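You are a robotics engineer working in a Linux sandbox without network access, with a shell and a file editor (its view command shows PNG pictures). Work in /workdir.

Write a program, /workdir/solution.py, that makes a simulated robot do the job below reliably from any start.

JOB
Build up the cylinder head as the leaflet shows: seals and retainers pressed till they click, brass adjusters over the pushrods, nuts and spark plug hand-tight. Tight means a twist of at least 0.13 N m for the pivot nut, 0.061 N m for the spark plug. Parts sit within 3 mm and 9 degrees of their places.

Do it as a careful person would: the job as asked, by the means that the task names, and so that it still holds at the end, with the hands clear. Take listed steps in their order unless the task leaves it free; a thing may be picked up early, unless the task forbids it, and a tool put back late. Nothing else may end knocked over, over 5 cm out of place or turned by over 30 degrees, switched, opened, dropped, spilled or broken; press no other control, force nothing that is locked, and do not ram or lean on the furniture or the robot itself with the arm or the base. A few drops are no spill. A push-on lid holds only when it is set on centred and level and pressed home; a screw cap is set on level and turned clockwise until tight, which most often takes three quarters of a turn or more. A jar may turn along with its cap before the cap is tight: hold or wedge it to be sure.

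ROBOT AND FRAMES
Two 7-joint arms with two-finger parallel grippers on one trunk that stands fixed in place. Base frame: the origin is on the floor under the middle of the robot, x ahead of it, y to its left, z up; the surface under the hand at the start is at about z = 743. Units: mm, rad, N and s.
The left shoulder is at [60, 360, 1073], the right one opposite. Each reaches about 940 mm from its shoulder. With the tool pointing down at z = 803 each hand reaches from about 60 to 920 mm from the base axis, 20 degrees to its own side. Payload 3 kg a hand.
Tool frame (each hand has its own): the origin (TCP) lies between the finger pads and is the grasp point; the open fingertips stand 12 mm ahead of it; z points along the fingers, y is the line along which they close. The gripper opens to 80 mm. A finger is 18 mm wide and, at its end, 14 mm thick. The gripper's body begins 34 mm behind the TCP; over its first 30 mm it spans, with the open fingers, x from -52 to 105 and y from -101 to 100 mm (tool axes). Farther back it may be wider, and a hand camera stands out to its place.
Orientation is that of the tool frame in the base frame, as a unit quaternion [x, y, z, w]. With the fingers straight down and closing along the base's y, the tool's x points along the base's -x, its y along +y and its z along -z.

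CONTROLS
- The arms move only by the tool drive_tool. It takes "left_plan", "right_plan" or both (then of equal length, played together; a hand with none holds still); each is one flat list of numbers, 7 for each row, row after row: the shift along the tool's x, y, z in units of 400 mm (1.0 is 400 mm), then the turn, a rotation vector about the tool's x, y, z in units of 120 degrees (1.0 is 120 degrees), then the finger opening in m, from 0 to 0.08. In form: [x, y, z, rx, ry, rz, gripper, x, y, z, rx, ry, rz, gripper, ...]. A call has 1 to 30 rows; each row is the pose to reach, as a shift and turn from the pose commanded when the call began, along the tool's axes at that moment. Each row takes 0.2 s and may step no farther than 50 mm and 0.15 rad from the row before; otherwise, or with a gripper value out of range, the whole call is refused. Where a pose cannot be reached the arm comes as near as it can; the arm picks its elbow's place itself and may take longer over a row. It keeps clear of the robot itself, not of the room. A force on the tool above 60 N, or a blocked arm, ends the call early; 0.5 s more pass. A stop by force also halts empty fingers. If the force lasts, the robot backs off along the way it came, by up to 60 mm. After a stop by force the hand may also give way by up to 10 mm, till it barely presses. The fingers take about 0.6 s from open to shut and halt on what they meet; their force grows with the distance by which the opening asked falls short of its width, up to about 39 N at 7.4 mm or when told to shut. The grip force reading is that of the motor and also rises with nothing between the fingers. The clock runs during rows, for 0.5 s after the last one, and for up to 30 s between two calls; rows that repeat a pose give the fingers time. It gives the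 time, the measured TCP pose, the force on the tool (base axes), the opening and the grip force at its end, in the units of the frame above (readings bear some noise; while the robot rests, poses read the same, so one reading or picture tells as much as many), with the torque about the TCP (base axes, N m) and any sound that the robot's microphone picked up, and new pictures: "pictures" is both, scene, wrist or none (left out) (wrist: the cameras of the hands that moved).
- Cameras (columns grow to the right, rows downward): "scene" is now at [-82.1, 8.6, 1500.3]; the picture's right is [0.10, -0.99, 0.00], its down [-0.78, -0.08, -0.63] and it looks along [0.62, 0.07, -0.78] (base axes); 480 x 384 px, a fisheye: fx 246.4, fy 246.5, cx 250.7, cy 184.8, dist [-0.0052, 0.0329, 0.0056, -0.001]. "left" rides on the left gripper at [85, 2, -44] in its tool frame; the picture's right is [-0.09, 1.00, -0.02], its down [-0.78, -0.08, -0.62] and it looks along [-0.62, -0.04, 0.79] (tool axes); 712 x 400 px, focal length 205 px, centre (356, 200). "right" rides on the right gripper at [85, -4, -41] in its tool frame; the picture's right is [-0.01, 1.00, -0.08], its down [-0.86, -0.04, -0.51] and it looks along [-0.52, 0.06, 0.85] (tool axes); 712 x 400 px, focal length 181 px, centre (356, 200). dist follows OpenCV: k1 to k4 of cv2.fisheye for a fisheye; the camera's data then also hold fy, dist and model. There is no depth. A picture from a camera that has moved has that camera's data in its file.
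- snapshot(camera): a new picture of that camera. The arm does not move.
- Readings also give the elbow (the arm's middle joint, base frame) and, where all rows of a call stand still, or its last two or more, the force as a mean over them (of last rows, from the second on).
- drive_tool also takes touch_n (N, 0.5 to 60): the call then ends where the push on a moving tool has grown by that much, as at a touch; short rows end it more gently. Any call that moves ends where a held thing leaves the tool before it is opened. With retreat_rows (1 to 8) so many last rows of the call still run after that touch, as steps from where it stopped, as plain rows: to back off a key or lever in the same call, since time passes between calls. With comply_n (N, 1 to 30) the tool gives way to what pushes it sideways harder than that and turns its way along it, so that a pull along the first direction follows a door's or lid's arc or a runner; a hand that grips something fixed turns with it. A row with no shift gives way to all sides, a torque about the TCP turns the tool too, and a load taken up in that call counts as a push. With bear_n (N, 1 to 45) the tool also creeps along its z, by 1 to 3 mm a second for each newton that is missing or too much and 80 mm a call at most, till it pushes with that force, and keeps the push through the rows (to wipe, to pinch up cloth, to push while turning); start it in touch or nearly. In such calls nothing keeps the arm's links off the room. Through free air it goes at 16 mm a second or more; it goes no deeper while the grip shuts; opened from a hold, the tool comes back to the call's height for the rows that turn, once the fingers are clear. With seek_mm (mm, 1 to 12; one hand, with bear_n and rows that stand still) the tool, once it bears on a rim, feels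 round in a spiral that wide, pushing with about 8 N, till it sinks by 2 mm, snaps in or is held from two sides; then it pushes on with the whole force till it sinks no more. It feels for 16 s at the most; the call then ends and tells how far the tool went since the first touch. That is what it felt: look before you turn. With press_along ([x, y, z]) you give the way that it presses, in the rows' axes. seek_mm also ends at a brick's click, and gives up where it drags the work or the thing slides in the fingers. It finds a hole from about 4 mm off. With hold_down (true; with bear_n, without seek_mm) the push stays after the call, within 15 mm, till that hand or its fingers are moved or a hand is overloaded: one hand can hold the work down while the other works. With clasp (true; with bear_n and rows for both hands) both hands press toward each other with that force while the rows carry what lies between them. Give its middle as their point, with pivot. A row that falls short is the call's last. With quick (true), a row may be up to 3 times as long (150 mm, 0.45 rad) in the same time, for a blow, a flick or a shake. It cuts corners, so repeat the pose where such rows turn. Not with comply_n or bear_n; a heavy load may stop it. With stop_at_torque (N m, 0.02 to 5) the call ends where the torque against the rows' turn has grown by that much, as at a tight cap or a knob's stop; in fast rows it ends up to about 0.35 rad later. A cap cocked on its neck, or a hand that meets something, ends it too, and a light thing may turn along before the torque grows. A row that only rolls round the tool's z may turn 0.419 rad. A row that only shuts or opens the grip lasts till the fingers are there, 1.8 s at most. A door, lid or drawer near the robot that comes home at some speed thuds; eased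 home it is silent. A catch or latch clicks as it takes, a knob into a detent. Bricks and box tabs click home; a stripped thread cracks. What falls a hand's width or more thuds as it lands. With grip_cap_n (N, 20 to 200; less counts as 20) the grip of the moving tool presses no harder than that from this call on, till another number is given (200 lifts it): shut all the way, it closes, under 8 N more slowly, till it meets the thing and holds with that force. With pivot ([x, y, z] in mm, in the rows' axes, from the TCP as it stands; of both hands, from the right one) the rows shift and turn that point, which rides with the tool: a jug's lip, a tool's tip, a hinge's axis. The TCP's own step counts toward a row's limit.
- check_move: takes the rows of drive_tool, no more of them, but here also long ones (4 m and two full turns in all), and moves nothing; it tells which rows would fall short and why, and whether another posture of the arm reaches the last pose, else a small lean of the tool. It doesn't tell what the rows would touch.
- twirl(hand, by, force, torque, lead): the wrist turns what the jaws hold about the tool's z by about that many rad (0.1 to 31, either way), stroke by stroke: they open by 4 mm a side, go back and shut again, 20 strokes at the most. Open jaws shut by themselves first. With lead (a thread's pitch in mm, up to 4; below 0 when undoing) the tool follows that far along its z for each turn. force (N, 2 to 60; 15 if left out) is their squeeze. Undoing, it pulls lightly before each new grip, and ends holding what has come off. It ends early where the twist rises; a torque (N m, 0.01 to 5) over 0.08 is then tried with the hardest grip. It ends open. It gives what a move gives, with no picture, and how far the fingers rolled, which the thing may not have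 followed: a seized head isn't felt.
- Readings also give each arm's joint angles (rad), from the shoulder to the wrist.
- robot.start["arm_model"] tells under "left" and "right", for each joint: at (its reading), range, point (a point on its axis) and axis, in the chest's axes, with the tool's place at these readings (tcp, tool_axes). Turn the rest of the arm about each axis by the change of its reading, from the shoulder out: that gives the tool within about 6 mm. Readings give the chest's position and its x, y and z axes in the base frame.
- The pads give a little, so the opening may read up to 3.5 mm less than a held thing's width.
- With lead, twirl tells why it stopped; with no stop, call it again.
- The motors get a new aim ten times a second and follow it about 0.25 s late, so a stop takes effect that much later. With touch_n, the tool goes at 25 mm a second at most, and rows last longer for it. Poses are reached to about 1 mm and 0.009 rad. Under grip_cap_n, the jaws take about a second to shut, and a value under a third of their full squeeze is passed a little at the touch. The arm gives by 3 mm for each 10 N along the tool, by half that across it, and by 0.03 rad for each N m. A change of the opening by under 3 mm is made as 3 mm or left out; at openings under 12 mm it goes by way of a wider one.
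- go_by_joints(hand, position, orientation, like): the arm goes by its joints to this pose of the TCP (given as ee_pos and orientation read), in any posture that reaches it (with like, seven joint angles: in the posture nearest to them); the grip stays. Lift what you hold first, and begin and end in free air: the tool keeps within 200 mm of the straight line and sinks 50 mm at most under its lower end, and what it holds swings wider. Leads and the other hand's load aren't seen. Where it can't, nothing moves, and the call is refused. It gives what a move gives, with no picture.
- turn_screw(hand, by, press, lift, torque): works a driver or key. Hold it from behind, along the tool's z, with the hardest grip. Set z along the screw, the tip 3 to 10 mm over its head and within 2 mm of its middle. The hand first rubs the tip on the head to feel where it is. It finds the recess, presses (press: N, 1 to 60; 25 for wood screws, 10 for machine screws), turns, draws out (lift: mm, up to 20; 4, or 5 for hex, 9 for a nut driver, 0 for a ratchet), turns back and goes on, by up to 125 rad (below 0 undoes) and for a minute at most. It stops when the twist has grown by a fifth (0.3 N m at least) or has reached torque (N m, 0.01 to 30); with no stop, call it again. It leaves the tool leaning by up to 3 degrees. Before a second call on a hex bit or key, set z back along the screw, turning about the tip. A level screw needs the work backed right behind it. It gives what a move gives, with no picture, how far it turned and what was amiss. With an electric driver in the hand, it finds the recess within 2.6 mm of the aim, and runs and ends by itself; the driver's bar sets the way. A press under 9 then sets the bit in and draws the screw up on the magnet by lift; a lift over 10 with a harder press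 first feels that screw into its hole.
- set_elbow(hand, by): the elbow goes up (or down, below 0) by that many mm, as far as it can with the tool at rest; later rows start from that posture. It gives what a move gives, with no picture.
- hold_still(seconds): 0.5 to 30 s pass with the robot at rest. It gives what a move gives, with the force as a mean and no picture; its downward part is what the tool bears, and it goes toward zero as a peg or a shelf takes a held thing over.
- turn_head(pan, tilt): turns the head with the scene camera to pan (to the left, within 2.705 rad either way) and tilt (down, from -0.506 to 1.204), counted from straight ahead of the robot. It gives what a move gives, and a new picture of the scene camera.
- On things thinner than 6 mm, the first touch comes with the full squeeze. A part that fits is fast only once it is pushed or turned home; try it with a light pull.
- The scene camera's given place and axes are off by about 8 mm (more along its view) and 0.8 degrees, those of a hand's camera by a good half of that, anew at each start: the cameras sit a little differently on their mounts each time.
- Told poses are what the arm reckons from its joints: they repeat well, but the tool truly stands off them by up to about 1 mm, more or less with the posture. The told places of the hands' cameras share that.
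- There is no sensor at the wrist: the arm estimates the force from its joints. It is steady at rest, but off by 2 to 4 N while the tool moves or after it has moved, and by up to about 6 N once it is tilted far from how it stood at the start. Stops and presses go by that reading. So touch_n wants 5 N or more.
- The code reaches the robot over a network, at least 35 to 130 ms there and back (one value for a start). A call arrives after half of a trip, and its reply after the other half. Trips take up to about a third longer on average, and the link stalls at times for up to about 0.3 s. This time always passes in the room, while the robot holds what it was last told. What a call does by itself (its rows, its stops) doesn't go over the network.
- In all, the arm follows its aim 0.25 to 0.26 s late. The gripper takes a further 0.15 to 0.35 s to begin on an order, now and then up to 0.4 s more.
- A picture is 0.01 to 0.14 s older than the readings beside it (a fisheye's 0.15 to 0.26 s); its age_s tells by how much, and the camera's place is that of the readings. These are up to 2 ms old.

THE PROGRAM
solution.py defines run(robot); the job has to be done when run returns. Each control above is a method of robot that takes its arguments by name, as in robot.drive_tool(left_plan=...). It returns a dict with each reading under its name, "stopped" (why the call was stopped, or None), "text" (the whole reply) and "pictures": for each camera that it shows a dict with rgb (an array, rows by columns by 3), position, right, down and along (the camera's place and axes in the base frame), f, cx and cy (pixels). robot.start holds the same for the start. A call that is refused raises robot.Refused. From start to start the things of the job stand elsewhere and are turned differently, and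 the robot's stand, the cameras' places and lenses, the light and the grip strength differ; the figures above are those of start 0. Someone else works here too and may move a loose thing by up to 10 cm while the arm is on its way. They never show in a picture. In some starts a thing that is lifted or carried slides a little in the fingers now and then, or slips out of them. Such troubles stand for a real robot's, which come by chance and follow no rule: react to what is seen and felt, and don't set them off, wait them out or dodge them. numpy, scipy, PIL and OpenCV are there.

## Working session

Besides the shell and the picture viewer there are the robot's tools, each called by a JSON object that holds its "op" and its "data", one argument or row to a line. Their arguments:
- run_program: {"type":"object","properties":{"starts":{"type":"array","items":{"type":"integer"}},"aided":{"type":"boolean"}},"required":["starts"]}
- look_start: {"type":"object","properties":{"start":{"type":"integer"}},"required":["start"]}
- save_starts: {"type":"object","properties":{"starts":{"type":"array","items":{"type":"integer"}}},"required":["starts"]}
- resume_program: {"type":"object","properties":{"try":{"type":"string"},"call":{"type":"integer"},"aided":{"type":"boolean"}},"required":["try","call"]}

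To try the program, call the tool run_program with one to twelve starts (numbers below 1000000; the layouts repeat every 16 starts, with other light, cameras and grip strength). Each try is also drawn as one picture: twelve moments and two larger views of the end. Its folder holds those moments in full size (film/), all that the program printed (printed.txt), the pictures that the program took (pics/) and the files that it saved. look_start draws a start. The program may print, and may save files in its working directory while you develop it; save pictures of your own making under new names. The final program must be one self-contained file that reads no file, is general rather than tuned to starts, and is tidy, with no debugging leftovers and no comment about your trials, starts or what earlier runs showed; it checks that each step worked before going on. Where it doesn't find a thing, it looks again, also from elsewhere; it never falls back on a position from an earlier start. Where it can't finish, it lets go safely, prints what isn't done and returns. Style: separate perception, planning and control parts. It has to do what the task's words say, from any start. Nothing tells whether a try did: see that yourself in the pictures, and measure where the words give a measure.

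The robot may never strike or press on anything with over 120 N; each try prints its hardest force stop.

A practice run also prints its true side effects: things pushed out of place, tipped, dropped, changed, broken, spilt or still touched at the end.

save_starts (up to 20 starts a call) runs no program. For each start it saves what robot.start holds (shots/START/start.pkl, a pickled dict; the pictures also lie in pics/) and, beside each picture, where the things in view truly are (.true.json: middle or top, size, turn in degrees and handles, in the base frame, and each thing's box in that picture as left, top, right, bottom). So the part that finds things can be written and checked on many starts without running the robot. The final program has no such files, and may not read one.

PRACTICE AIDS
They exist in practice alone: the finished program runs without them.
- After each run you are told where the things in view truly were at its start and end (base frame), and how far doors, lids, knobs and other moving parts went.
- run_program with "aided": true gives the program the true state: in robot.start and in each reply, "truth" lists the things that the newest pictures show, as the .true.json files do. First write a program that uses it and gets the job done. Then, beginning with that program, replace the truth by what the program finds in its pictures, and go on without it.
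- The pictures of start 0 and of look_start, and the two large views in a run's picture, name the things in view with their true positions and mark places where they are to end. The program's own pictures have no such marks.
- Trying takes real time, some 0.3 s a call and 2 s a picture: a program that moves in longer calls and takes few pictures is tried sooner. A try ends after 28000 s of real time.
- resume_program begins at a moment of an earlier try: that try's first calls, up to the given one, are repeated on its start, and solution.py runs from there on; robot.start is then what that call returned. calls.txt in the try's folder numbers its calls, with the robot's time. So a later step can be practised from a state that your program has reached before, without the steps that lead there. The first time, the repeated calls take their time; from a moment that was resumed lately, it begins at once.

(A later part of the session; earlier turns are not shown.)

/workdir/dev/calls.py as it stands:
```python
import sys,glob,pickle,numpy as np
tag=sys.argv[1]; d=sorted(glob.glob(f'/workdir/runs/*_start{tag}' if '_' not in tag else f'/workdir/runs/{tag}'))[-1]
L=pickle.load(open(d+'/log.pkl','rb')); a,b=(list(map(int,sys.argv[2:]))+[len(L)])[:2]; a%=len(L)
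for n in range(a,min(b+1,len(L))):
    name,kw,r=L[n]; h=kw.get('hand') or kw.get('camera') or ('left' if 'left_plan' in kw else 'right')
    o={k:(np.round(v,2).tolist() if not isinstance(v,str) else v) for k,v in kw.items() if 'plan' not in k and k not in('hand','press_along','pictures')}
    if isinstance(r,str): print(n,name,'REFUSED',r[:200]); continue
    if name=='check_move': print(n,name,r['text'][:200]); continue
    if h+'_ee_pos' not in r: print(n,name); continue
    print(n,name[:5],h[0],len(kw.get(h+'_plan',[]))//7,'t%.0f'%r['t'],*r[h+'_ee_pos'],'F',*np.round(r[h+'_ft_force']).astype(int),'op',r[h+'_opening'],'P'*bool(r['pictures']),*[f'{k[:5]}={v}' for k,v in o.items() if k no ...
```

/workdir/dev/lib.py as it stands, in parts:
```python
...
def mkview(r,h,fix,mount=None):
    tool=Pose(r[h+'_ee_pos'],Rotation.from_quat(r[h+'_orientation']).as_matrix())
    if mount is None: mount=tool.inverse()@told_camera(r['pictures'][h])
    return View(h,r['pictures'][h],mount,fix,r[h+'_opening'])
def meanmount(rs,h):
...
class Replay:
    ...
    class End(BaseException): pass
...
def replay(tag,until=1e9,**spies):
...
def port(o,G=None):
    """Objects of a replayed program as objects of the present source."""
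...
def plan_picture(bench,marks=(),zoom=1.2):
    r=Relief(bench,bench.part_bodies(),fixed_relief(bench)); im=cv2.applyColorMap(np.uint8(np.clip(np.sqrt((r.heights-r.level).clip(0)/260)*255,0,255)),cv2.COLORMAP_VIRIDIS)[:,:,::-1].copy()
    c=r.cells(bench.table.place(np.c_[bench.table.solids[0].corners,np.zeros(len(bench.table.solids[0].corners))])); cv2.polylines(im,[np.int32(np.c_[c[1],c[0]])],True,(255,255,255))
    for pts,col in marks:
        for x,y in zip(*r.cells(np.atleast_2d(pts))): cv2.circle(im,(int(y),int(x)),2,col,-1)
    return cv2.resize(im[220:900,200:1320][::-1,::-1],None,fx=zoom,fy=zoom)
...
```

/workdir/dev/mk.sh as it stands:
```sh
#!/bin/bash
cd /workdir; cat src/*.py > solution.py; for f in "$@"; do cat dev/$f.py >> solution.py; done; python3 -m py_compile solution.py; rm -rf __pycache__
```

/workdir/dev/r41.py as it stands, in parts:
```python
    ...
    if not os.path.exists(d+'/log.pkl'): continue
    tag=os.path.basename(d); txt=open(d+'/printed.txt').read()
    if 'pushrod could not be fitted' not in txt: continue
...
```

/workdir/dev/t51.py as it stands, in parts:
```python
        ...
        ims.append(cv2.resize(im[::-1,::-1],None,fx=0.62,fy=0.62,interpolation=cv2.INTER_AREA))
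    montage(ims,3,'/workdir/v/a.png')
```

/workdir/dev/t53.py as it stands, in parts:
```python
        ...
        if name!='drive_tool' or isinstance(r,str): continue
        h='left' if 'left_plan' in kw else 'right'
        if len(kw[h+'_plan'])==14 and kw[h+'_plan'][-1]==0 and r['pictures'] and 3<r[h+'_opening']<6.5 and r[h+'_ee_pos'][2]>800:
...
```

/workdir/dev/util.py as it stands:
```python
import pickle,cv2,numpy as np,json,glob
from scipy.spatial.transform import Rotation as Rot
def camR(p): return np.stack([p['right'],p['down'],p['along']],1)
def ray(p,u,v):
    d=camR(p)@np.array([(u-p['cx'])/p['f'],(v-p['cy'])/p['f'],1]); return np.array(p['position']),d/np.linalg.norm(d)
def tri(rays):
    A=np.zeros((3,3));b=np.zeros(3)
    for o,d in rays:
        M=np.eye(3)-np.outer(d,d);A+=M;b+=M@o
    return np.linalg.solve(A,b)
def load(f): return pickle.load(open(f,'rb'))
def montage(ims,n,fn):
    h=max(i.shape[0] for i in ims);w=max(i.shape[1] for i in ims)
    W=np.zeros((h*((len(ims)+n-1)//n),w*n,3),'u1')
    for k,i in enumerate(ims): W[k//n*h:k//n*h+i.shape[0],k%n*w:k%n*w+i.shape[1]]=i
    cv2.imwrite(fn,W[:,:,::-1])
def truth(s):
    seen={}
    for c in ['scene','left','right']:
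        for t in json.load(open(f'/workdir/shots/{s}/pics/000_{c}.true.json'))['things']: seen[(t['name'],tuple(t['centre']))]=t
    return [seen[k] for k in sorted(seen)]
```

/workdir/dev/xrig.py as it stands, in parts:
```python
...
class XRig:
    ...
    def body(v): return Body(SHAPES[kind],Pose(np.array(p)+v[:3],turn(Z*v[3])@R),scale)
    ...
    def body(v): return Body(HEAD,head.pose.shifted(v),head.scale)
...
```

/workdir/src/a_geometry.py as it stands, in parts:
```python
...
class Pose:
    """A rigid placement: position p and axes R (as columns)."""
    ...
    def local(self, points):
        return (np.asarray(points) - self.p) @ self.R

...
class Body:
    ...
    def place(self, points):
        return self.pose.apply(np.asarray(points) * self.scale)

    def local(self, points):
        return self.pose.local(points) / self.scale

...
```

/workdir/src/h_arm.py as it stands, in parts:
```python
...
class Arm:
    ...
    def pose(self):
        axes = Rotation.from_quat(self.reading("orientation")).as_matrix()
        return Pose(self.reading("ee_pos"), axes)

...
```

```bash
cd /workdir && sed -n 258,360p src/g_ways.py
```

```text
    def relay_ways(self, part, spot):
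        """Ways to set a part down where it can be gripped better, or more nearly upright if it has tumbled."""
        if part.kind in HOLDS or part.uprightness > 0.5:
            yield from self.relays(part, wanted=lambda after: any(self.direct_ways(after, spot, [ROOMY])))
        else:
            if not self.bench.is_on_head(part):
                yield from self.rightings(part)
            yield from self.relays(part, wanted=lambda after: any(self.rightings(after)))

    def vantages(self, hand, stances, opening):
        """The stances, each moved as far as it takes to be in reach and clear of everything."""
        for stance in stances:
            for _ in range(2):
                stance = brought_in_reach(hand, stance)
                stance = stance.at_height(max(stance.p[2], self.room.safe_height(hand, stance, opening, None)))
            if in_reach(hand, stance):
                yield stance

    def inspection_stances(self, point, yaw):
        """Hands and their stances close over a point on the head; the active hand's, from its yaw on, first."""
        for hand in sorted(HANDS, key=lambda h: h != self.active):
            yaws = (yaw if hand == self.active else self.facing) + rad([0, 40, -40])
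            yield from ((hand, s) for s in self.vantages(hand, [stance_for(hand, point, y) for y in yaws], 50))

    def search_stances(self, hand, point):
        """Stances from which a hand sees the ground round a point from three sides."""
        yaws = self.facing + SIDE[hand] * rad([0, -80, 60])
        stances = [stance_for(hand, point - 30 * turn(Z * yaw) @ X, yaw) for yaw in yaws]
        return self.vantages(hand, [stance.at_height(self.bench.level + 170) for stance in stances], 80)

    def working_stance(self, point, opening, yaws):
        """A hand and its upright stance with the fingertips at a point; yaws gives each hand's preferred yaw."""
        options = [(strain(hand, stance) + abs(change) / 90 + 0.8 * (hand != self.active), hand, stance)
                   for hand, change in itertools.product(HANDS, span(180, 15))
                   for stance in [stance_for(hand, point + Z * FINGER_TIP, yaws[hand] + rad(change))]]
        options.sort(key=lambda option: option[0])
        return next((o[1:] for o in options if self.room.admits(*o[1:], opening, SNUG, 30)), options[0][1:])

    def rod_grasps(self, rod):
        """A grasp of a standing pushrod for each hand and for a few tilts."""
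        for tilt, hand in itertools.product((0, 12, -12, 24, -24), HANDS):
            yield from itertools.islice((g for g in self.grasps(rod, [tilt]) if g.hand == hand), 1)

    def stroke(self, part, hand, rod):
        """Two stances between which a hand nudges a part toward where it can be gripped.

        It rakes the part with the pushrod that it holds; with no rod, it drags a lying pushrod lengthwise.
        """
        part = come_to_rest(part, part.middle[2] - self.room.relief.headroom(part.middle[None], 0))
        outline = part.shell * [1, 1, 0] + Z * (part.shell[:, 2].min() + 4)
        outline += 0.15 * (part.middle - outline) * [1, 1, 0]
        if rod:
            directions = [turn(Z * (self.facing + rad(degrees))) @ X for degrees in range(0, 360, 15)]
            directions = [d for d in directions if part.kind != "pushrod" or abs(d @ part.level_axis) < 0.5]
            starts = [self.raking_stances(part, d, hand, rod) for d in directions]
        else:
            directions = [turn(Z * rad(a + half)) @ part.level_axis for a in (0, -10, 10, -20, 20) for half in (0, 180)]
            starts = [self.dragging_stances(part, hand)] * len(directions)
        strokes = [(d, self.stroke_along(part, d, stances, hand, rod)) for d, stances in zip(directions, starts)]
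        for distance in range(10, 260, 10):
            strokes = [(d, s) for d, s in strokes if s and self.room.relief.headroom(outline + distance * d, 0) > 0]
            for direction, stroke in strokes:
                if (in_reach(hand, stroke[0].moved(distance * direction), slack=-10)
                        and any(self.grasps(part.carried(Pose(distance * direction)), [0], [ROOMY]))):
                    return stroke
        return None

    def raking_stances(self, part, direction, hand, rod):
        """Stances that hold a pushrod upright, with its tip just behind a part."""
        track = part.middle - np.outer(np.arange(50), direction)
        behind = track[np.argmax(part.body.distance(track) > 6)] * [1, 1, 0] + Z * (part.shell[:, 2].min() + 2.5)
        return [holding_at(hand, rod, behind, self.facing + rad(d), upright_tilt(rod)) for d in range(0, 360, 15)]

    def dragging_stances(self, part, hand):
        """Stances that rest the shut fingertips on a lying pushrod, as well centred as there is room for."""
        along, top = heading(part.level_axis), part.middle * [1, 1, 0] + Z * part.shell[:, 2].max()
        for aside in (0, -3.5, 3.5, -7, 7):
            spots = [top + turn(Z * along) @ (x, aside, 0) for x in (0, -32, 32)]
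            stances = [stance_for(hand, spot - FINGER_TIP * attitude(yaw, tilt)[:, 2], yaw, tilt)
                       for spot in spots if self.room.relief.headroom(spot[None], 0) < 10  # not an overhanging end
                       for yaw in along + rad(range(0, 360, 15)) for tilt in rad([0, 10, 20])]
            if roomy := [stance for stance in stances if self.room.admits(hand, stance, 0, TIGHT)]:
                return roomy
        return []

    def stroke_along(self, part, direction, starts, hand, rod):
        """The easiest stroke in a direction from one of the starts, or None."""
        starts = sorted(starts, key=lambda s: strain(hand, s) + 0.15 * abs(s.yaw - self.facing) + abs(s.tilt))
        opening = FITTINGS["pushrod"].width if rod else 0
        for margin, start in itertools.product((ROOMY, TIGHT), starts):
            stroke = start, start.moved((STROKE + 3) * direction)
            if (all(self.room.admits(hand, s, opening, margin, 30) for s in stroke)
                    and all(self.room.admits(hand, s, opening, SNUG, held=rod) for s in stroke)
                    and self.in_sight(hand, stroke[1].moved(30 * Z), part.carried(Pose(STROKE * direction)))):
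                return stroke
        return None
```

```bash
cd /workdir/dev && export OMP_NUM_THREADS=1 OPENBLAS_NUM_THREADS=1; cat > t57.py <<'EOF'
from lib import *
import io,contextlib
tag=sys.argv[1]; S={}
def spy(R,r,fitter,part):
    S.update(b=port(fitter.bench,R.G),c=port(fitter.crew.cameras),n=R.n); raise R.End()
with contextlib.redirect_stdout(io.StringIO()): R=replay(tag,Fitter__free=spy)
b,c=S['b'],S['c']; print(S['n'],[e[0] for e in R.log[S['n']-3:S['n']+2]])
pickle.dump((b,c),open('/tmp/s140.pkl','wb'))
for p in b.loose:
    if p.kind=='pushrod': print(p.middle,b.head.pose.local(p.body.place([[0,0,0],[0,0,89.5]])),p.uprightness)
print(b.head.pose.p,b.head.scale,b.head.pose.local(b.leaflet.place([[0,0,-198],[0,0,198]])))
cv2.imwrite('/workdir/v/a.png',plan_picture(b,zoom=1.5)[130:700,400:1150,::-1])
EOF
python3 t57.py 044_start140; python3 calls.py 044_start140 108 118 | cut -c1-110
```

```text
126 ['drive_tool', 'drive_tool', 'drive_tool', 'drive_tool', 'drive_tool']
[859.439  83.068 736.077] [[107.986 107.362 -84.371]
 [ 93.071  13.677 -84.371]] 1.0013284880470149e-12
[754.689  30.191 820.448] 1.0599358251529158 [[170.398 330.416 -87.282]
 [113.999 -87.564 -87.282]]
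108 drive l 7 t286 798.4 351.9 1052.8 F 1 0 0 op 79.9 P   
109 drive l 15 t290 776.4 166.2 1053.2 F -1 0 0 op 79.9 P   
110 drive l 9 t292 721.5 123.3 983.3 F 0 0 0 op 79.9 P   
111 drive l 9 t295 638.3 79.3 983.4 F 0 0 0 op 79.9 P   
112 drive l 8 t297 710.5 -32.5 983.2 F -1 1 0 op 79.9 P   
113 drive l 18 t315 329.8 540.1 1109.3 F 0 0 0 op 79.9    
114 set_e l 0 t316 330.1 539.8 1109.5 F 1 0 1 op 79.9  by=250   
115 check_move every row is in reach
116 drive r 17 t321 776.5 -191.3 877.0 F -1 -2 1 op 24.8 P   
117 drive r 14 t324 777.3 -191.8 827.0 F 0 -2 0 op 24.8 P   
118 drive r 2 t326 777.3 -191.9 827.1 F 0 -2 0 op 5.2 P   
```

View /workdir/v/a.png

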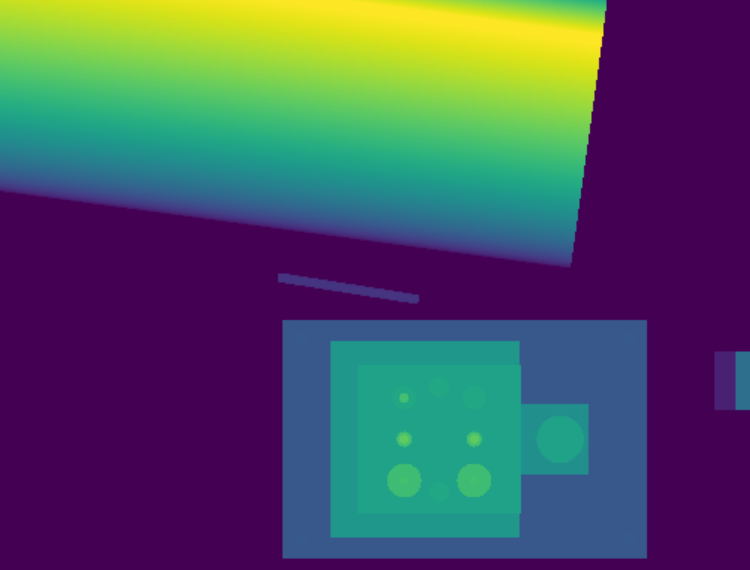

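```bash
cd /workdir/dev && export OMP_NUM_THREADS=1 OPENBLAS_NUM_THREADS=1; cat > t58.py <<'EOF'
from lib import *
seen=set()
for d in sorted(glob.glob('/workdir/runs/0*/log.pkl')):
    tag=d.split('/')[3]
    if 'slipped' not in open(d.replace('log.pkl','printed.txt')).read(): continue
    L=load(d); s=int(tag.split('start')[1])
    f=[g for g in glob.glob('/workdir/keep/leaf_*.pkl') if int(g[-8:-4])%16==s%16][0]; S=load(f); H=Pose(*S['head'][:2])
    for n,(name,kw,r) in enumerate(L):
        if name!='drive_tool' or isinstance(r,str) or n<2: continue
        h='left' if 'left_plan' in kw else 'right'; prev=next(e[2] for e in L[n-1::-1] if not isinstance(e[2],str) and h+'_opening' in e[2])
        if kw[h+'_plan'][-1]==0 and r[h+'_opening']<2.5 and 3<prev[h+'_opening']<6.8:
            a,b=H.local(prev[h+'_ee_pos']),H.local(r[h+'_ee_pos'])
            T=[t for e in L[n+2:n+40] if not isinstance(e[2],str) for t in e[2].get('truth',[]) if t['name']=='pushrod' and t['tilt']>3]
            key=(s,tuple(np.round(b/8)))
            if key in seen: continue
            seen.add(key)
            print(tag,n,'from',np.round(a).astype(int),'stop',np.round(b).astype(int),'dt %.1f'%(r['t']-prev['t']),'ends',T and (np.round(H.local(T[0]['centre'])).astype(int).tolist(),T[0]['tilt']))
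EOF
python3 t58.py
```

```text
019_start81 182 from [124  82  33] stop [  68 -149   48] dt 2.7 ends ([89, -152, -84], 90)
019_start85 147 from [  40 -270    6] stop [  58 -154  110] dt 4.4 ends []
019_start87 220 from [  40 -220    5] stop [ 26  21 110] dt 3.9 ends ([20, 5, 5], 95)
019_start91 153 from [  39 -272    7] stop [  37 -232  105] dt 4.0 ends ([57, -261, -50], 90)
021_start53 156 from [  39 -270    6] stop [  57 -155  108] dt 4.2 ends ([77, -126, -78], 90)
021_start81 177 from [  42 -272    5] stop [113  12 113] dt 3.9 ends ([136, 61, -84], 90)
021_start81 241 from [  40 -221    4] stop [  43 -213   51] dt 1.6 ends ([136, 61, -84], 90)
021_start81 671 from [  42 -218    4] stop [  41 -210   51] dt 1.3 ends ([43, -221, -36], 4)
021_start85 138 from [  40 -270    6] stop [  43 -257  109] dt 3.7 ends ([97, -247, -78], 90)
021_start89 178 from [  38 -269    7] stop [  42 -241   67] dt 4.0 ends ([-10, -256, -77], 90)
022_start53 158 from [  40 -270    5] stop [ 70 -79 107] dt 4.6 ends ([122, -130, -78], 90)
022_start91 169 from [  38 -271    6] stop [  37 -233  115] dt 4.1 ends ([-17, -217, -72], 90)
022_start92 77 from [-127  160  -53] stop [-127  160  -52] dt 0.5 ends []
022_start97 202 from [  39 -271    3] stop [  43 -258  100] dt 3.9 ends ([-29, -251, -84], 90)
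025_start111 195 from [  41 -223    5] stop [ 33 -95 102] dt 4.7 ends ([79, -135, -77], 90)
025_start89 160 from [  38 -269    7] stop [  46 -222  108] dt 4.6 ends ([98, -231, -77], 90)
025_start96 269 from [  40 -271    3] stop [  39 -259  107] dt 3.9 ends ([100, -284, -80], 90)
025_start96 281 from [25 22 92] stop [26 21 61] dt 2.7 ends ([100, -284, -80], 90)
025_start98 192 from [  39 -220    6] stop [  34 -130   66] dt 4.0 ends ([51, -156, -69], 78)
025_start99 195 from [  42 -221    6] stop [ 47 -83  50] dt 4.2 ends ([51, -146, -65], 74)
026_start111 20 from [  41 -223    6] stop [  35 -134  103] dt 4.6 ends ([47, -155, -77], 90)
026_start112 20 from [  39 -271    6] stop [  39 -258  110] dt 3.6 ends ([107, -261, -80], 90)
026_start113 20 from [  38 -271    5] stop [  36 -245  114] dt 4.3 ends ([-31, -248, -84], 90)
026_start115 20 from [  42 -269    6] stop [  41 -243  108] dt 4.1 ends ([-13, -319, -71], 98)
026_start116 20 from [  43 -201    5] stop [  37 -127  101] dt 4.2 ends ([7, -130, -76], 90)
026_start117 20 from [  40 -270    4] stop [  34 -138  106] dt 4.6 ends ([42, -221, -34], 5)
026_start118 20 from [  42 -223    6] stop [  35 -120   62] dt 4.2 ends ([48, -151, -65], 76)
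026_start119 20 from [  43 -271    5] stop [  41 -245  112] dt 4.2 ends ([103, -274, -82], 90)
026_start119 76 from [-181  100  -71] stop [-183  103  -28] dt 1.5 ends ([-163, 81, -82], 90)
026_start89 22 from [  40 -271    5] stop [  37 -229  107] dt 4.3 ends ([34, -290, -46], 90)
026_start98 20 from [  39 -220    6] stop [  34 -131   94] dt 4.3 ends ([17, -157, -69], 78)
028_start119 20 from [  40 -271    5] stop [  39 -258  102] dt 3.9 ends ([50, -222, -50], 90)
028_start120 20 from [  40 -269    6] stop [  31 -103  107] dt 4.4 ends ([38, -141, -65], 72)
028_start121 20 from [  38 -271    6] stop [  35 -219  109] dt 4.5 ends ([100, -230, -77], 90)
028_start122 20 from [  43 -269    5] stop [  36 -147  109] dt 4.8 ends ([51, -166, -55], 100)
028_start123 22 from [  37 -272    6] stop [  35 -219  115] dt 4.7 ends ([118, -260, -84], 90)
028_start123 37 from [  36 -196    4] stop [  36 -184   53] dt 1.5 ends ([-15, -195, -81], 93)
028_start123 58 from [-195 -320  -71] stop [-195 -320  128] dt 1.7 ends ([-15, -195, -81], 93)
028_start124 21 from [  38 -273    6] stop [  33 -138  117] dt 4.6 ends ([58, -106, -66], 90)
028_start125 22 from [  39 -271    6] stop [  38 -246  117] dt 4.2 ends ([95, -251, -66], 113)
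028_start126 20 from [  41 -192    6] stop [ 32 -54 113] dt 4.9 ends ([110, -126, -84], 90)
028_start127 20 from [  40 -270    5] stop [ 28 -62 107] dt 4.6 ends ([46, -94, -60], 90)
029_start116 20 from [  45 -201    4] stop [  38 -126   86] dt 4.0 ends ([77, -136, -76], 90)
029_start122 20 from [  43 -270    6] stop [  38 -190  111] dt 4.8 ends ([99, -186, -80], 90)
029_start123 22 from [  38 -273    6] stop [  36 -234  105] dt 4.2 ends ([-28, -252, -74], 103)
029_start127 20 from [  37 -270    6] stop [ 28 -62 105] dt 4.7 ends ([94, -71, -77], 90)
030_start130 159 from [  38 -272    4] stop [ 26  -1 112] dt 3.6 ends ([41, -56, -21], 12)
030_start131 117 from [  42 -221    5] stop [ 47 -83  72] dt 2.8 ends ([123, -70, -77], 90)
030_start133 184 from [  38 -221    5] stop [  37 -205   49] dt 1.5 ends []
032_start127 49 from [  46 -149  -49] stop [-139  179   28] dt 4.7 ends ([-170, 209, -77], 90)
032_start127 110 from [ 28 -34  80] stop [ 27 -34  53] dt 2.6 ends []
044_start140 95 from [  38 -273    7] stop [ 26  16 118] dt 4.0 ends ([99, 55, -85], 90)
```

```bash
cd /workdir && dev/mk.sh && cp solution.py keep/solution_045.py && wc -l solution.py && grep -nE 'pickle|open\(|truth|TODO|debug' solution.py; tail -14 solution.py; diff keep/solution_034.py solution.py | grep -c '^[<>]'
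```

```text
2548 solution.py
            self.crew.travel(rest_stance(self.arm.hand))


def run(robot):
    fitter = Fitter(robot)
    try:
        fitter.build()
    except Exception as trouble:
        print(f"Stopped: {trouble!r}")
    fitter.withdraw()
    if fitter.todo:
        print("Not done:", ", ".join(kind for kind, _ in fitter.todo))
    else:
        print("The cylinder head is built up.")
62
```

{"op": "run_program", "data": {
  "starts": [1010,1011,1012,1013,1014,1015,1016,1017,1018,1019]
}}

```text
start 1010: the program ran to its end; ended at 1147 s after 308 calls; force stops 0; side effects: none; picture: runs/045_start1010/film.png
truly, at the start (base frame, mm): valve spring middle [459.0, -18.0, 758.0], turned -85.0 degrees; pushrod middle [681.0, -164.0, 794.0], turned 105.0 degrees; rocker arm middle [463.0, 328.0, 753.0], turned -36.0 degrees; pushrod middle [694.0, -213.0, 794.0], turned 105.0 degrees; rocker arm middle [493.0, 194.0, 753.0], turned -157.0 degrees; stem seal middle [578.0, -111.0, 750.0], turned 156.0 degrees; spring retainer middle [535.0, 142.0, 748.0], turned 42.0 degrees; stem seal middle [578.0, 161.0, 750.0], turned -121.0 degrees; spring retainer middle [589.0, 276.0, 748.0], turned 35.0 degrees; pivot nut middle [497.0, -76.0, 751.0], turned -15.0 degrees; spark plug middle [771.0, -237.0, 755.0], turned -95.0 degrees; leaflet middle [775.0, 93.0, 869.0], turned -75.0 degrees
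truly, at the end (base frame, mm): valve spring middle [555.0, 53.0, 841.0], turned -86.0 degrees; pushrod middle [616.0, 24.0, 822.0], turned 100.0 degrees; rocker arm middle [578.0, 60.0, 875.0], turned -75.0 degrees; valve spring middle [566.0, 11.0, 841.0], turned 63.0 degrees; pushrod middle [604.0, 67.0, 822.0], turned 99.0 degrees; rocker arm middle [591.0, 16.0, 875.0], turned -75.0 degrees; spring retainer middle [554.0, 53.0, 860.0], turned 132.0 degrees; pivot nut middle [580.0, 60.0, 884.0], turned -47.0 degrees; spring retainer middle [566.0, 10.0, 860.0], turned -45.0 degrees; pivot nut middle [591.0, 17.0, 884.0], turned -104.0 degrees; spark plug middle [605.0, -36.0, 850.0], turned -154.0 degrees
retainer: the retainer is not where it was
The cylinder head is built up.

start 1011: the program ran to its end; ended at 1011 s after 267 calls; force stops 0; side effects: none; picture: runs/045_start1011/film.png
truly, at the start (base frame, mm): valve spring middle [431.0, 25.0, 751.0], turned 43.0 degrees; pushrod middle [661.0, -319.0, 785.0], turned 86.0 degrees; rocker arm middle [449.0, -228.0, 747.0], turned -71.0 degrees; valve spring middle [602.0, 173.0, 751.0], turned -129.0 degrees; pushrod middle [658.0, -367.0, 785.0], turned 86.0 degrees; rocker arm middle [571.0, -439.0, 747.0], turned 58.0 degrees; stem seal middle [540.0, -293.0, 744.0], turned -17.0 degrees; spring retainer middle [465.0, 123.0, 742.0], turned 35.0 degrees; pivot nut middle [712.0, 8.0, 745.0], turned -126.0 degrees; stem seal middle [530.0, -38.0, 744.0], turned 169.0 degrees; spring retainer middle [573.0, -285.0, 742.0], turned -44.0 degrees; pivot nut middle [650.0, 146.0, 745.0], turned -71.0 degrees; spark plug middle [516.0, -405.0, 748.0], turned 1.0 degrees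; leaflet middle [864.0, -157.0, 864.0], turned -90.0 degrees
truly, at the end (base frame, mm): valve spring middle [611.0, -115.0, 830.0], turned 43.0 degrees; pushrod middle [662.0, -76.0, 812.0], turned 82.0 degrees; rocker arm middle [637.0, -73.0, 862.0], turned -94.0 degrees; valve spring middle [612.0, -72.0, 830.0], turned -129.0 degrees; pushrod middle [659.0, -118.0, 812.0], turned 76.0 degrees; rocker arm middle [635.0, -116.0, 862.0], turned -94.0 degrees; spring retainer middle [613.0, -72.0, 847.0], turned 35.0 degrees; pivot nut middle [635.0, -116.0, 870.0], turned 11.0 degrees; spring retainer middle [610.0, -114.0, 847.0], turned -54.0 degrees; pivot nut middle [638.0, -74.0, 870.0], turned 73.0 degrees; spark plug middle [631.0, -168.0, 838.0], turned -81.0 degrees
The cylinder head is built up.

start 1012: the program ran to its end; ended at 1097 s after 260 calls; force stops 0; side effects: none; picture: runs/045_start1012/film.png
truly, at the start (base frame, mm): valve spring middle [726.0, -303.0, 754.0], turned 171.0 degrees; pushrod middle [709.0, -360.0, 788.0], turned 96.0 degrees; rocker arm middle [493.0, -186.0, 750.0], turned -139.0 degrees; valve spring middle [507.0, -106.0, 754.0], turned 97.0 degrees; pushrod middle [698.0, -429.0, 788.0], turned 83.0 degrees; rocker arm middle [500.0, -459.0, 750.0], turned -145.0 degrees; spring retainer middle [623.0, 58.0, 745.0], turned -110.0 degrees; pivot nut middle [552.0, -84.0, 748.0], turned 31.0 degrees; stem seal middle [459.0, -344.0, 747.0], turned -128.0 degrees; spring retainer middle [593.0, -564.0, 745.0], turned -14.0 degrees; pivot nut middle [558.0, 10.0, 748.0], turned -115.0 degrees; spark plug middle [470.0, -270.0, 751.0], turned -9.0 degrees
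truly, at the end (base frame, mm): valve spring middle [670.0, -133.0, 831.0], turned 111.0 degrees; pushrod middle [712.0, -180.0, 814.0], turned 99.0 degrees; rocker arm middle [693.0, -136.0, 862.0], turned -97.0 degrees; valve spring middle [665.0, -174.0, 831.0], turned 97.0 degrees; pushrod middle [717.0, -139.0, 814.0], turned 86.0 degrees; rocker arm middle [688.0, -177.0, 862.0], turned -97.0 degrees; stem seal middle [665.0, -174.0, 828.0], turned 155.0 degrees; spring retainer middle [665.0, -174.0, 848.0], turned -111.0 degrees; pivot nut middle [694.0, -136.0, 870.0], turned 36.0 degrees; stem seal middle [670.0, -133.0, 828.0], turned -129.0 degrees; spring retainer middle [670.0, -133.0, 848.0], turned -15.0 degrees; pivot nut middle [689.0, -177.0, 870.0], turned -86.0 degrees; spark plug middle [682.0, -227.0, 840.0], turned -120.0 degrees
The cylinder head is built up.

start 1013: the program ran to its end; ended at 1168 s after 296 calls; force stops 0; side effects: none; picture: runs/045_start1013/film.png
truly, at the start (base frame, mm): valve spring middle [543.0, -18.0, 750.0], turned 2.0 degrees; pushrod middle [706.0, -358.0, 784.0], turned 83.0 degrees; rocker arm middle [621.0, -346.0, 746.0], turned 66.0 degrees; valve spring middle [669.0, 123.0, 750.0], turned -71.0 degrees; pushrod middle [700.0, -405.0, 784.0], turned 83.0 degrees; rocker arm middle [502.0, -159.0, 746.0], turned 2.0 degrees; stem seal middle [547.0, -143.0, 742.0], turned 122.0 degrees; spring retainer middle [606.0, -284.0, 741.0], turned -19.0 degrees; pivot nut middle [647.0, -422.0, 743.0], turned 94.0 degrees; stem seal middle [577.0, 27.0, 742.0], turned 177.0 degrees; pivot nut middle [557.0, -272.0, 743.0], turned 111.0 degrees; spark plug middle [670.0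, -247.0, 765.0], turned -44.0 degrees
truly, at the end (base frame, mm): valve spring middle [672.0, -108.0, 829.0], turned 3.0 degrees; pushrod middle [720.0, -114.0, 811.0], turned 86.0 degrees; rocker arm middle [691.0, -153.0, 861.0], turned -97.0 degrees; valve spring middle [666.0, -149.0, 829.0], turned -72.0 degrees; pushrod middle [716.0, -156.0, 811.0], turned 88.0 degrees; rocker arm middle [695.0, -111.0, 861.0], turned -97.0 degrees; spring retainer middle [671.0, -108.0, 847.0], turned -60.0 degrees; pivot nut middle [690.0, -153.0, 869.0], turned -180.0 degrees; spring retainer middle [666.0, -150.0, 847.0], turned 76.0 degrees; pivot nut middle [696.0, -111.0, 869.0], turned 180.0 degrees; spark plug middle [684.0, -205.0, 838.0], turned -158.0 degrees
the rocker has slid in the fingers
The cylinder head is built up.

start 1014: the program ran to its end; ended at 1180 s after 306 calls; force stops 0; side effects: none; picture: runs/045_start1014/film.png
truly, at the start (base frame, mm): valve spring middle [645.0, 47.0, 751.0], turned -74.0 degrees; pushrod middle [527.0, -540.0, 784.0], turned 56.0 degrees; rocker arm middle [642.0, -176.0, 747.0], turned 61.0 degrees; valve spring middle [806.0, -229.0, 751.0], turned -122.0 degrees; pushrod middle [501.0, -579.0, 784.0], turned 56.0 degrees; rocker arm middle [726.0, -248.0, 747.0], turned 63.0 degrees; spring retainer middle [707.0, -32.0, 742.0], turned -122.0 degrees; spring retainer middle [527.0, -218.0, 742.0], turned -142.0 degrees; pivot nut middle [330.0, -583.0, 744.0], turned 62.0 degrees; spark plug middle [339.0, -526.0, 748.0], turned -108.0 degrees
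truly, at the end (base frame, mm): valve spring middle [587.0, -335.0, 827.0], turned -74.0 degrees; pushrod middle [650.0, -329.0, 810.0], turned 51.0 degrees; rocker arm middle [630.0, -316.0, 858.0], turned -123.0 degrees; valve spring middle [610.0, -302.0, 827.0], turned -121.0 degrees; pushrod middle [627.0, -364.0, 810.0], turned 51.0 degrees; rocker arm middle [608.0, -351.0, 858.0], turned -123.0 degrees; spring retainer middle [587.0, -336.0, 844.0], turned -122.0 degrees; pivot nut middle [631.0, -316.0, 866.0], turned 148.0 degrees; stem seal middle [611.0, -302.0, 824.0], turned 20.0 degrees; spring retainer middle [611.0, -302.0, 844.0], turned -142.0 degrees; pivot nut middle [608.0, -350.0, 866.0], turned 73.0 degrees; spark plug middle [579.0, -392.0, 836.0], turned -89.0 degrees
seal: the seal is not where it was
seal: the seal lies another way
seal: the seal lies another way
the seal has slid in the fingers
The cylinder head is built up.

start 1015: the program ran to its end; ended at 1196 s after 317 calls; force stops 0; side effects: none; picture: runs/045_start1015/film.png
truly, at the start (base frame, mm): valve spring middle [509.0, 83.0, 752.0], turned -84.0 degrees; pushrod middle [635.0, -382.0, 788.0], turned 81.0 degrees; rocker arm middle [560.0, 165.0, 747.0], turned 166.0 degrees; valve spring middle [635.0, -38.0, 752.0], turned -13.0 degrees; pushrod middle [627.0, -432.0, 788.0], turned 81.0 degrees; rocker arm middle [701.0, -12.0, 747.0], turned 102.0 degrees; stem seal middle [488.0, -224.0, 743.0], turned -131.0 degrees; spring retainer middle [504.0, 183.0, 742.0], turned 164.0 degrees; pivot nut middle [529.0, -326.0, 744.0], turned -165.0 degrees; stem seal middle [826.0, 44.0, 743.0], turned 133.0 degrees; spring retainer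 middle [694.0, -400.0, 742.0], turned -60.0 degrees; pivot nut middle [454.0, 142.0, 744.0], turned 100.0 degrees; spark plug middle [586.0, -448.0, 748.0], turned 67.0 degrees; leaflet middle [867.0, -221.0, 864.0], turned -107.0 degrees
truly, at the end (base frame, mm): valve spring middle [606.0, -132.0, 835.0], turned -84.0 degrees; pushrod middle [650.0, -184.0, 816.0], turned 83.0 degrees; rocker arm middle [632.0, -136.0, 869.0], turned -98.0 degrees; valve spring middle [598.0, -177.0, 835.0], turned 67.0 degrees; rocker arm middle [623.0, -180.0, 869.0], turned -98.0 degrees; spring retainer middle [605.0, -132.0, 853.0], turned 159.0 degrees; pivot nut middle [631.0, -136.0, 877.0], turned 98.0 degrees; spring retainer middle [598.0, -176.0, 853.0], turned 129.0 degrees; pivot nut middle [624.0, -180.0, 877.0], turned -23.0 degrees; spark plug middle [616.0, -234.0, 844.0], turned -95.0 degrees
rocker: the rocker slipped out of the fingers
rocker: the rocker slipped out of the fingers
the nut has slid in the fingers
The cylinder head is built up.

start 1016: the program ran to its end; ended at 1146 s after 273 calls; force stops 0; side effects: none; picture: runs/045_start1016/film.png
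truly, at the start (base frame, mm): valve spring middle [679.0, 241.0, 750.0], turned -150.0 degrees; pushrod middle [769.0, -224.0, 784.0], turned 91.0 degrees; rocker arm middle [570.0, 184.0, 746.0], turned -14.0 degrees; valve spring middle [542.0, 294.0, 750.0], turned -80.0 degrees; pushrod middle [770.0, -272.0, 784.0], turned 91.0 degrees; rocker arm middle [580.0, -298.0, 746.0], turned -150.0 degrees; stem seal middle [607.0, -211.0, 742.0], turned -115.0 degrees; spring retainer middle [515.0, 78.0, 741.0], turned -88.0 degrees; pivot nut middle [581.0, -63.0, 743.0], turned 30.0 degrees; stem seal middle [807.0, -316.0, 742.0], turned 13.0 degrees; spring retainer middle [877.0, 277.0, 741.0], turned 174.0 degrees; pivot nut middle [623.0, 216.0, 743.0], turned -104.0 degrees; spark plug middle [692.0, -264.0, 747.0], turned -163.0 degrees
truly, at the end (base frame, mm): valve spring middle [699.0, 19.0, 829.0], turned -150.0 degrees; pushrod middle [749.0, -23.0, 811.0], turned 92.0 degrees; rocker arm middle [725.0, 18.0, 860.0], turned -89.0 degrees; valve spring middle [700.0, -24.0, 829.0], turned -80.0 degrees; pushrod middle [748.0, 19.0, 811.0], turned 92.0 degrees; rocker arm middle [724.0, -23.0, 860.0], turned -89.0 degrees; spring retainer middle [700.0, -24.0, 846.0], turned -86.0 degrees; pivot nut middle [725.0, -24.0, 869.0], turned -55.0 degrees; spring retainer middle [699.0, 18.0, 846.0], turned 173.0 degrees; pivot nut middle [724.0, 19.0, 869.0], turned 179.0 degrees; spark plug middle [726.0, -75.0, 837.0], turned 43.0 degrees
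retainer: the retainer is not where it was
The cylinder head is built up.

start 1017: the program ran to its end; ended at 602 s after 244 calls; force stops 0; side effects: none; picture: runs/045_start1017/film.png
truly, at the start (base frame, mm): valve spring middle [438.0, 129.0, 746.0], turned -169.0 degrees; pushrod middle [674.0, -56.0, 780.0], turned 92.0 degrees; rocker arm middle [424.0, 361.0, 742.0], turned 176.0 degrees; valve spring middle [395.0, 213.0, 746.0], turned 61.0 degrees; pushrod middle [704.0, -126.0, 780.0], turned 104.0 degrees; rocker arm middle [565.0, -117.0, 742.0], turned 43.0 degrees; stem seal middle [424.0, 67.0, 739.0], turned -8.0 degrees; spring retainer middle [745.0, -38.0, 738.0], turned -103.0 degrees; pivot nut middle [368.0, 152.0, 740.0], turned 64.0 degrees; stem seal middle [469.0, 479.0, 739.0], turned -58.0 degrees; spring retainer middle [449.0, 8.0, 738.0], turned 160.0 degrees; spark plug middle [490.0, -116.0, 744.0], turned -34.0 degrees; leaflet middle [846.0, 91.0, 859.0], turned -77.0 degrees
truly, at the end (base frame, mm): valve spring middle [568.0, 141.0, 825.0], turned -169.0 degrees; pushrod middle [712.0, -49.0, 739.0], turned 104.0 degrees; rocker arm middle [424.0, 361.0, 742.0], turned 176.0 degrees; valve spring middle [579.0, 101.0, 825.0], turned 61.0 degrees; pushrod middle [664.0, -26.0, 736.0], turned 157.0 degrees; rocker arm middle [565.0, -117.0, 742.0], turned 43.0 degrees; spring retainer middle [579.0, 100.0, 842.0], turned -123.0 degrees; pivot nut middle [368.0, 152.0, 740.0], turned 64.0 degrees; spring retainer middle [568.0, 141.0, 842.0], turned 147.0 degrees; spark plug middle [490.0, -116.0, 744.0], turned -34.0 degrees
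pushrod: the nut is not where it was
pushrod: the nut is not where it was
pushrod: the nut is not where it was
pushrod: the nut is not where it was
pushrod: the nut is not where it was
pushrod: the pushrod slipped out of the fingers
pushrod: the nut is not where it was
Stopped: Impasse('the pushrod could not be fitted')
Not done: pushrod, pushrod, rocker, rocker, nut, nut, plug

start 1018: the program ran to its end; ended at 1094 s after 281 calls; force stops 0; side effects: none; picture: runs/045_start1018/film.png
truly, at the start (base frame, mm): valve spring middle [379.0, -89.0, 753.0], turned 72.0 degrees; pushrod middle [598.0, -303.0, 789.0], turned 88.0 degrees; rocker arm middle [459.0, -263.0, 749.0], turned -141.0 degrees; valve spring middle [615.0, 33.0, 753.0], turned 166.0 degrees; pushrod middle [598.0, -377.0, 789.0], turned 86.0 degrees; rocker arm middle [360.0, -318.0, 749.0], turned 5.0 degrees; stem seal middle [457.0, 106.0, 745.0], turned 79.0 degrees; spring retainer middle [537.0, 130.0, 744.0], turned -72.0 degrees; pivot nut middle [556.0, -482.0, 746.0], turned 42.0 degrees; stem seal middle [459.0, 39.0, 745.0], turned -96.0 degrees; spring retainer middle [469.0, -481.0, 744.0], turned 131.0 degrees; pivot nut middle [520.0, 257.0, 746.0], turned 7.0 degrees; spark plug middle [652.0, -458.0, 750.0], turned -36.0 degrees; leaflet middle [797.0, -134.0, 872.0], turned -91.0 degrees
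truly, at the end (base frame, mm): valve spring middle [550.0, -124.0, 835.0], turned 102.0 degrees; pushrod middle [605.0, -85.0, 817.0], turned 83.0 degrees; rocker arm middle [579.0, -82.0, 868.0], turned -94.0 degrees; valve spring middle [554.0, -80.0, 835.0], turned -154.0 degrees; pushrod middle [602.0, -129.0, 817.0], turned 75.0 degrees; rocker arm middle [576.0, -126.0, 868.0], turned -94.0 degrees; spring retainer middle [554.0, -80.0, 853.0], turned -72.0 degrees; pivot nut middle [576.0, -126.0, 877.0], turned -124.0 degrees; spring retainer middle [550.0, -124.0, 853.0], turned 131.0 degrees; pivot nut middle [580.0, -82.0, 877.0], turned 167.0 degrees; spark plug middle [572.0, -180.0, 844.0], turned -170.0 degrees
the seal has slid in the fingers
nut: the nut is not where it was
The cylinder head is built up.

start 1019: the program ran to its end; ended at 1040 s after 265 calls; force stops 0; side effects: none; picture: runs/045_start1019/film.png
truly, at the start (base frame, mm): valve spring middle [538.0, 556.0, 749.0], turned 17.0 degrees; pushrod middle [723.0, 7.0, 786.0], turned 100.0 degrees; rocker arm middle [678.0, -43.0, 745.0], turned -157.0 degrees; valve spring middle [577.0, 323.0, 749.0], turned -177.0 degrees; pushrod middle [740.0, -68.0, 786.0], turned 100.0 degrees; rocker arm middle [511.0, 85.0, 745.0], turned 64.0 degrees; stem seal middle [456.0, 507.0, 741.0], turned 72.0 degrees; spring retainer middle [525.0, 408.0, 740.0], turned 169.0 degrees; pivot nut middle [675.0, 328.0, 742.0], turned -15.0 degrees; stem seal middle [496.0, -40.0, 741.0], turned -102.0 degrees; spring retainer middle [546.0, -62.0, 740.0], turned -117.0 degrees; pivot nut middle [498.0, 212.0, 742.0], turned 137.0 degrees; spark plug middle [837.0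, -96.0, 746.0], turned 81.0 degrees
truly, at the end (base frame, mm): valve spring middle [631.0, 166.0, 835.0], turned 17.0 degrees; pushrod middle [678.0, 220.0, 815.0], turned 100.0 degrees; rocker arm middle [651.0, 215.0, 869.0], turned -80.0 degrees; valve spring middle [624.0, 210.0, 835.0], turned -136.0 degrees; pushrod middle [685.0, 174.0, 815.0], turned 99.0 degrees; rocker arm middle [659.0, 170.0, 869.0], turned -80.0 degrees; spring retainer middle [624.0, 211.0, 854.0], turned 172.0 degrees; pivot nut middle [658.0, 170.0, 878.0], turned 32.0 degrees; spring retainer middle [632.0, 166.0, 854.0], turned -117.0 degrees; pivot nut middle [650.0, 215.0, 878.0], turned 92.0 degrees; spark plug middle [668.0, 115.0, 844.0], turned 162.0 degrees; top tool cabinet drawer middle [80.0, -777.0, 848.0], slid to 0.0 (shut 0.0, open 375.0)
truly, parts that move: top tool cabinet drawer slides from 0 (shut) to 375 (open) mm: 0 at the start, 0 to 0 on the way, 0 at the end
The cylinder head is built up.
```

```bash
cd /workdir/dev && python3 - <<'EOF'
import json,glob,numpy as np,os
fs=sorted(glob.glob('/workdir/runs/045_start1017/pics/*.json'))
for f in fs:
    k=int(os.path.basename(f)[:3])
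    if 128<=k<=200:
        j=json.load(open(f)); print(os.path.basename(f)[:5],*np.round(j['position']).astype(int),'a%d'%np.degrees(np.arctan2(j['along'][1],j['along'][0])),end=' | ')
EOF
```

```text
129_r 364 -16 846 a14 | 130_r 365 -16 796 a14 | 131_r 365 -16 796 a14 | 134_r 483 116 917 a14 | 140_r 483 116 943 a14 | 141_r 483 116 938 a14 | 152_r 484 117 944 a14 | 154_r 671 -93 846 a35 | 155_r 672 -94 795 a35 | 156_r 672 -93 796 a34 | 159_r 490 75 917 a14 | 164_r 493 76 943 a14 | 165_r 494 75 938 a15 | 179_r 494 76 943 a15 | 184_l 781 -153 935 a158 | 185_l 780 -153 886 a158 | 186_l 780 -154 886 a157 | 189_l 594 135 916 a-1 | 199_l 555 117 953 a12 | 
```

```bash
cd /workdir/dev && python3 - <<'EOF'
import json,glob,numpy as np,os
fs=sorted(glob.glob('/workdir/runs/045_start1017/pics/*.json'))
for f in fs:
    k=int(os.path.basename(f)[:3])
    if 200<=k<=262:
        j=json.load(open(f)); print(os.path.basename(f)[:5],*np.round(j['position']).astype(int),'a%d'%np.degrees(np.arctan2(j['along'][1],j['along'][0])),end=' | ')
from lib import *
ims=[]
for k in (189,199):
    f=glob.glob(f'/workdir/runs/045_start1017/pics/{k}_*.png')[0]; im=cv2.imread(f)[:,:,::-1]
    ims.append(np.ascontiguousarray(cv2.resize(im[:,180:530],None,fx=1.6,fy=1.6,interpolation=cv2.INTER_CUBIC)[::-1,::-1]))
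montage(ims,2,'/workdir/v/a.png')
EOF
```

```text
201_l 555 117 953 a12 | 202_l 623 260 954 a-66 | 204_l 640 27 952 a73 | 206_l 640 27 953 a73 | 208_l 582 -71 916 a9 | 209_l 582 -72 866 a9 | 210_l 582 -72 866 a9 | 211_l 594 180 896 a-31 | 218_l 553 117 953 a12 | 219_l 625 260 952 a-66 | 220_l 640 26 952 a72 | 224_l 781 -155 936 a157 | 226_l 781 -155 936 a157 | 227_l 782 -153 887 a158 | 228_l 782 -153 887 a158 | 231_l 594 135 915 a-2 | 241_l 554 116 953 a13 | 243_l 554 116 953 a13 | 244_l 625 260 952 a-67 | 245_l 640 26 952 a73 | 247_l 581 -70 916 a8 | 248_l 581 -70 865 a8 | 250_l 581 -71 865 a8 | 251_l 595 181 896 a-31 | 257_l 554 117 952 a12 | 258_l 625 260 953 a-66 | 260_l 640 26 953 a73 | 
```

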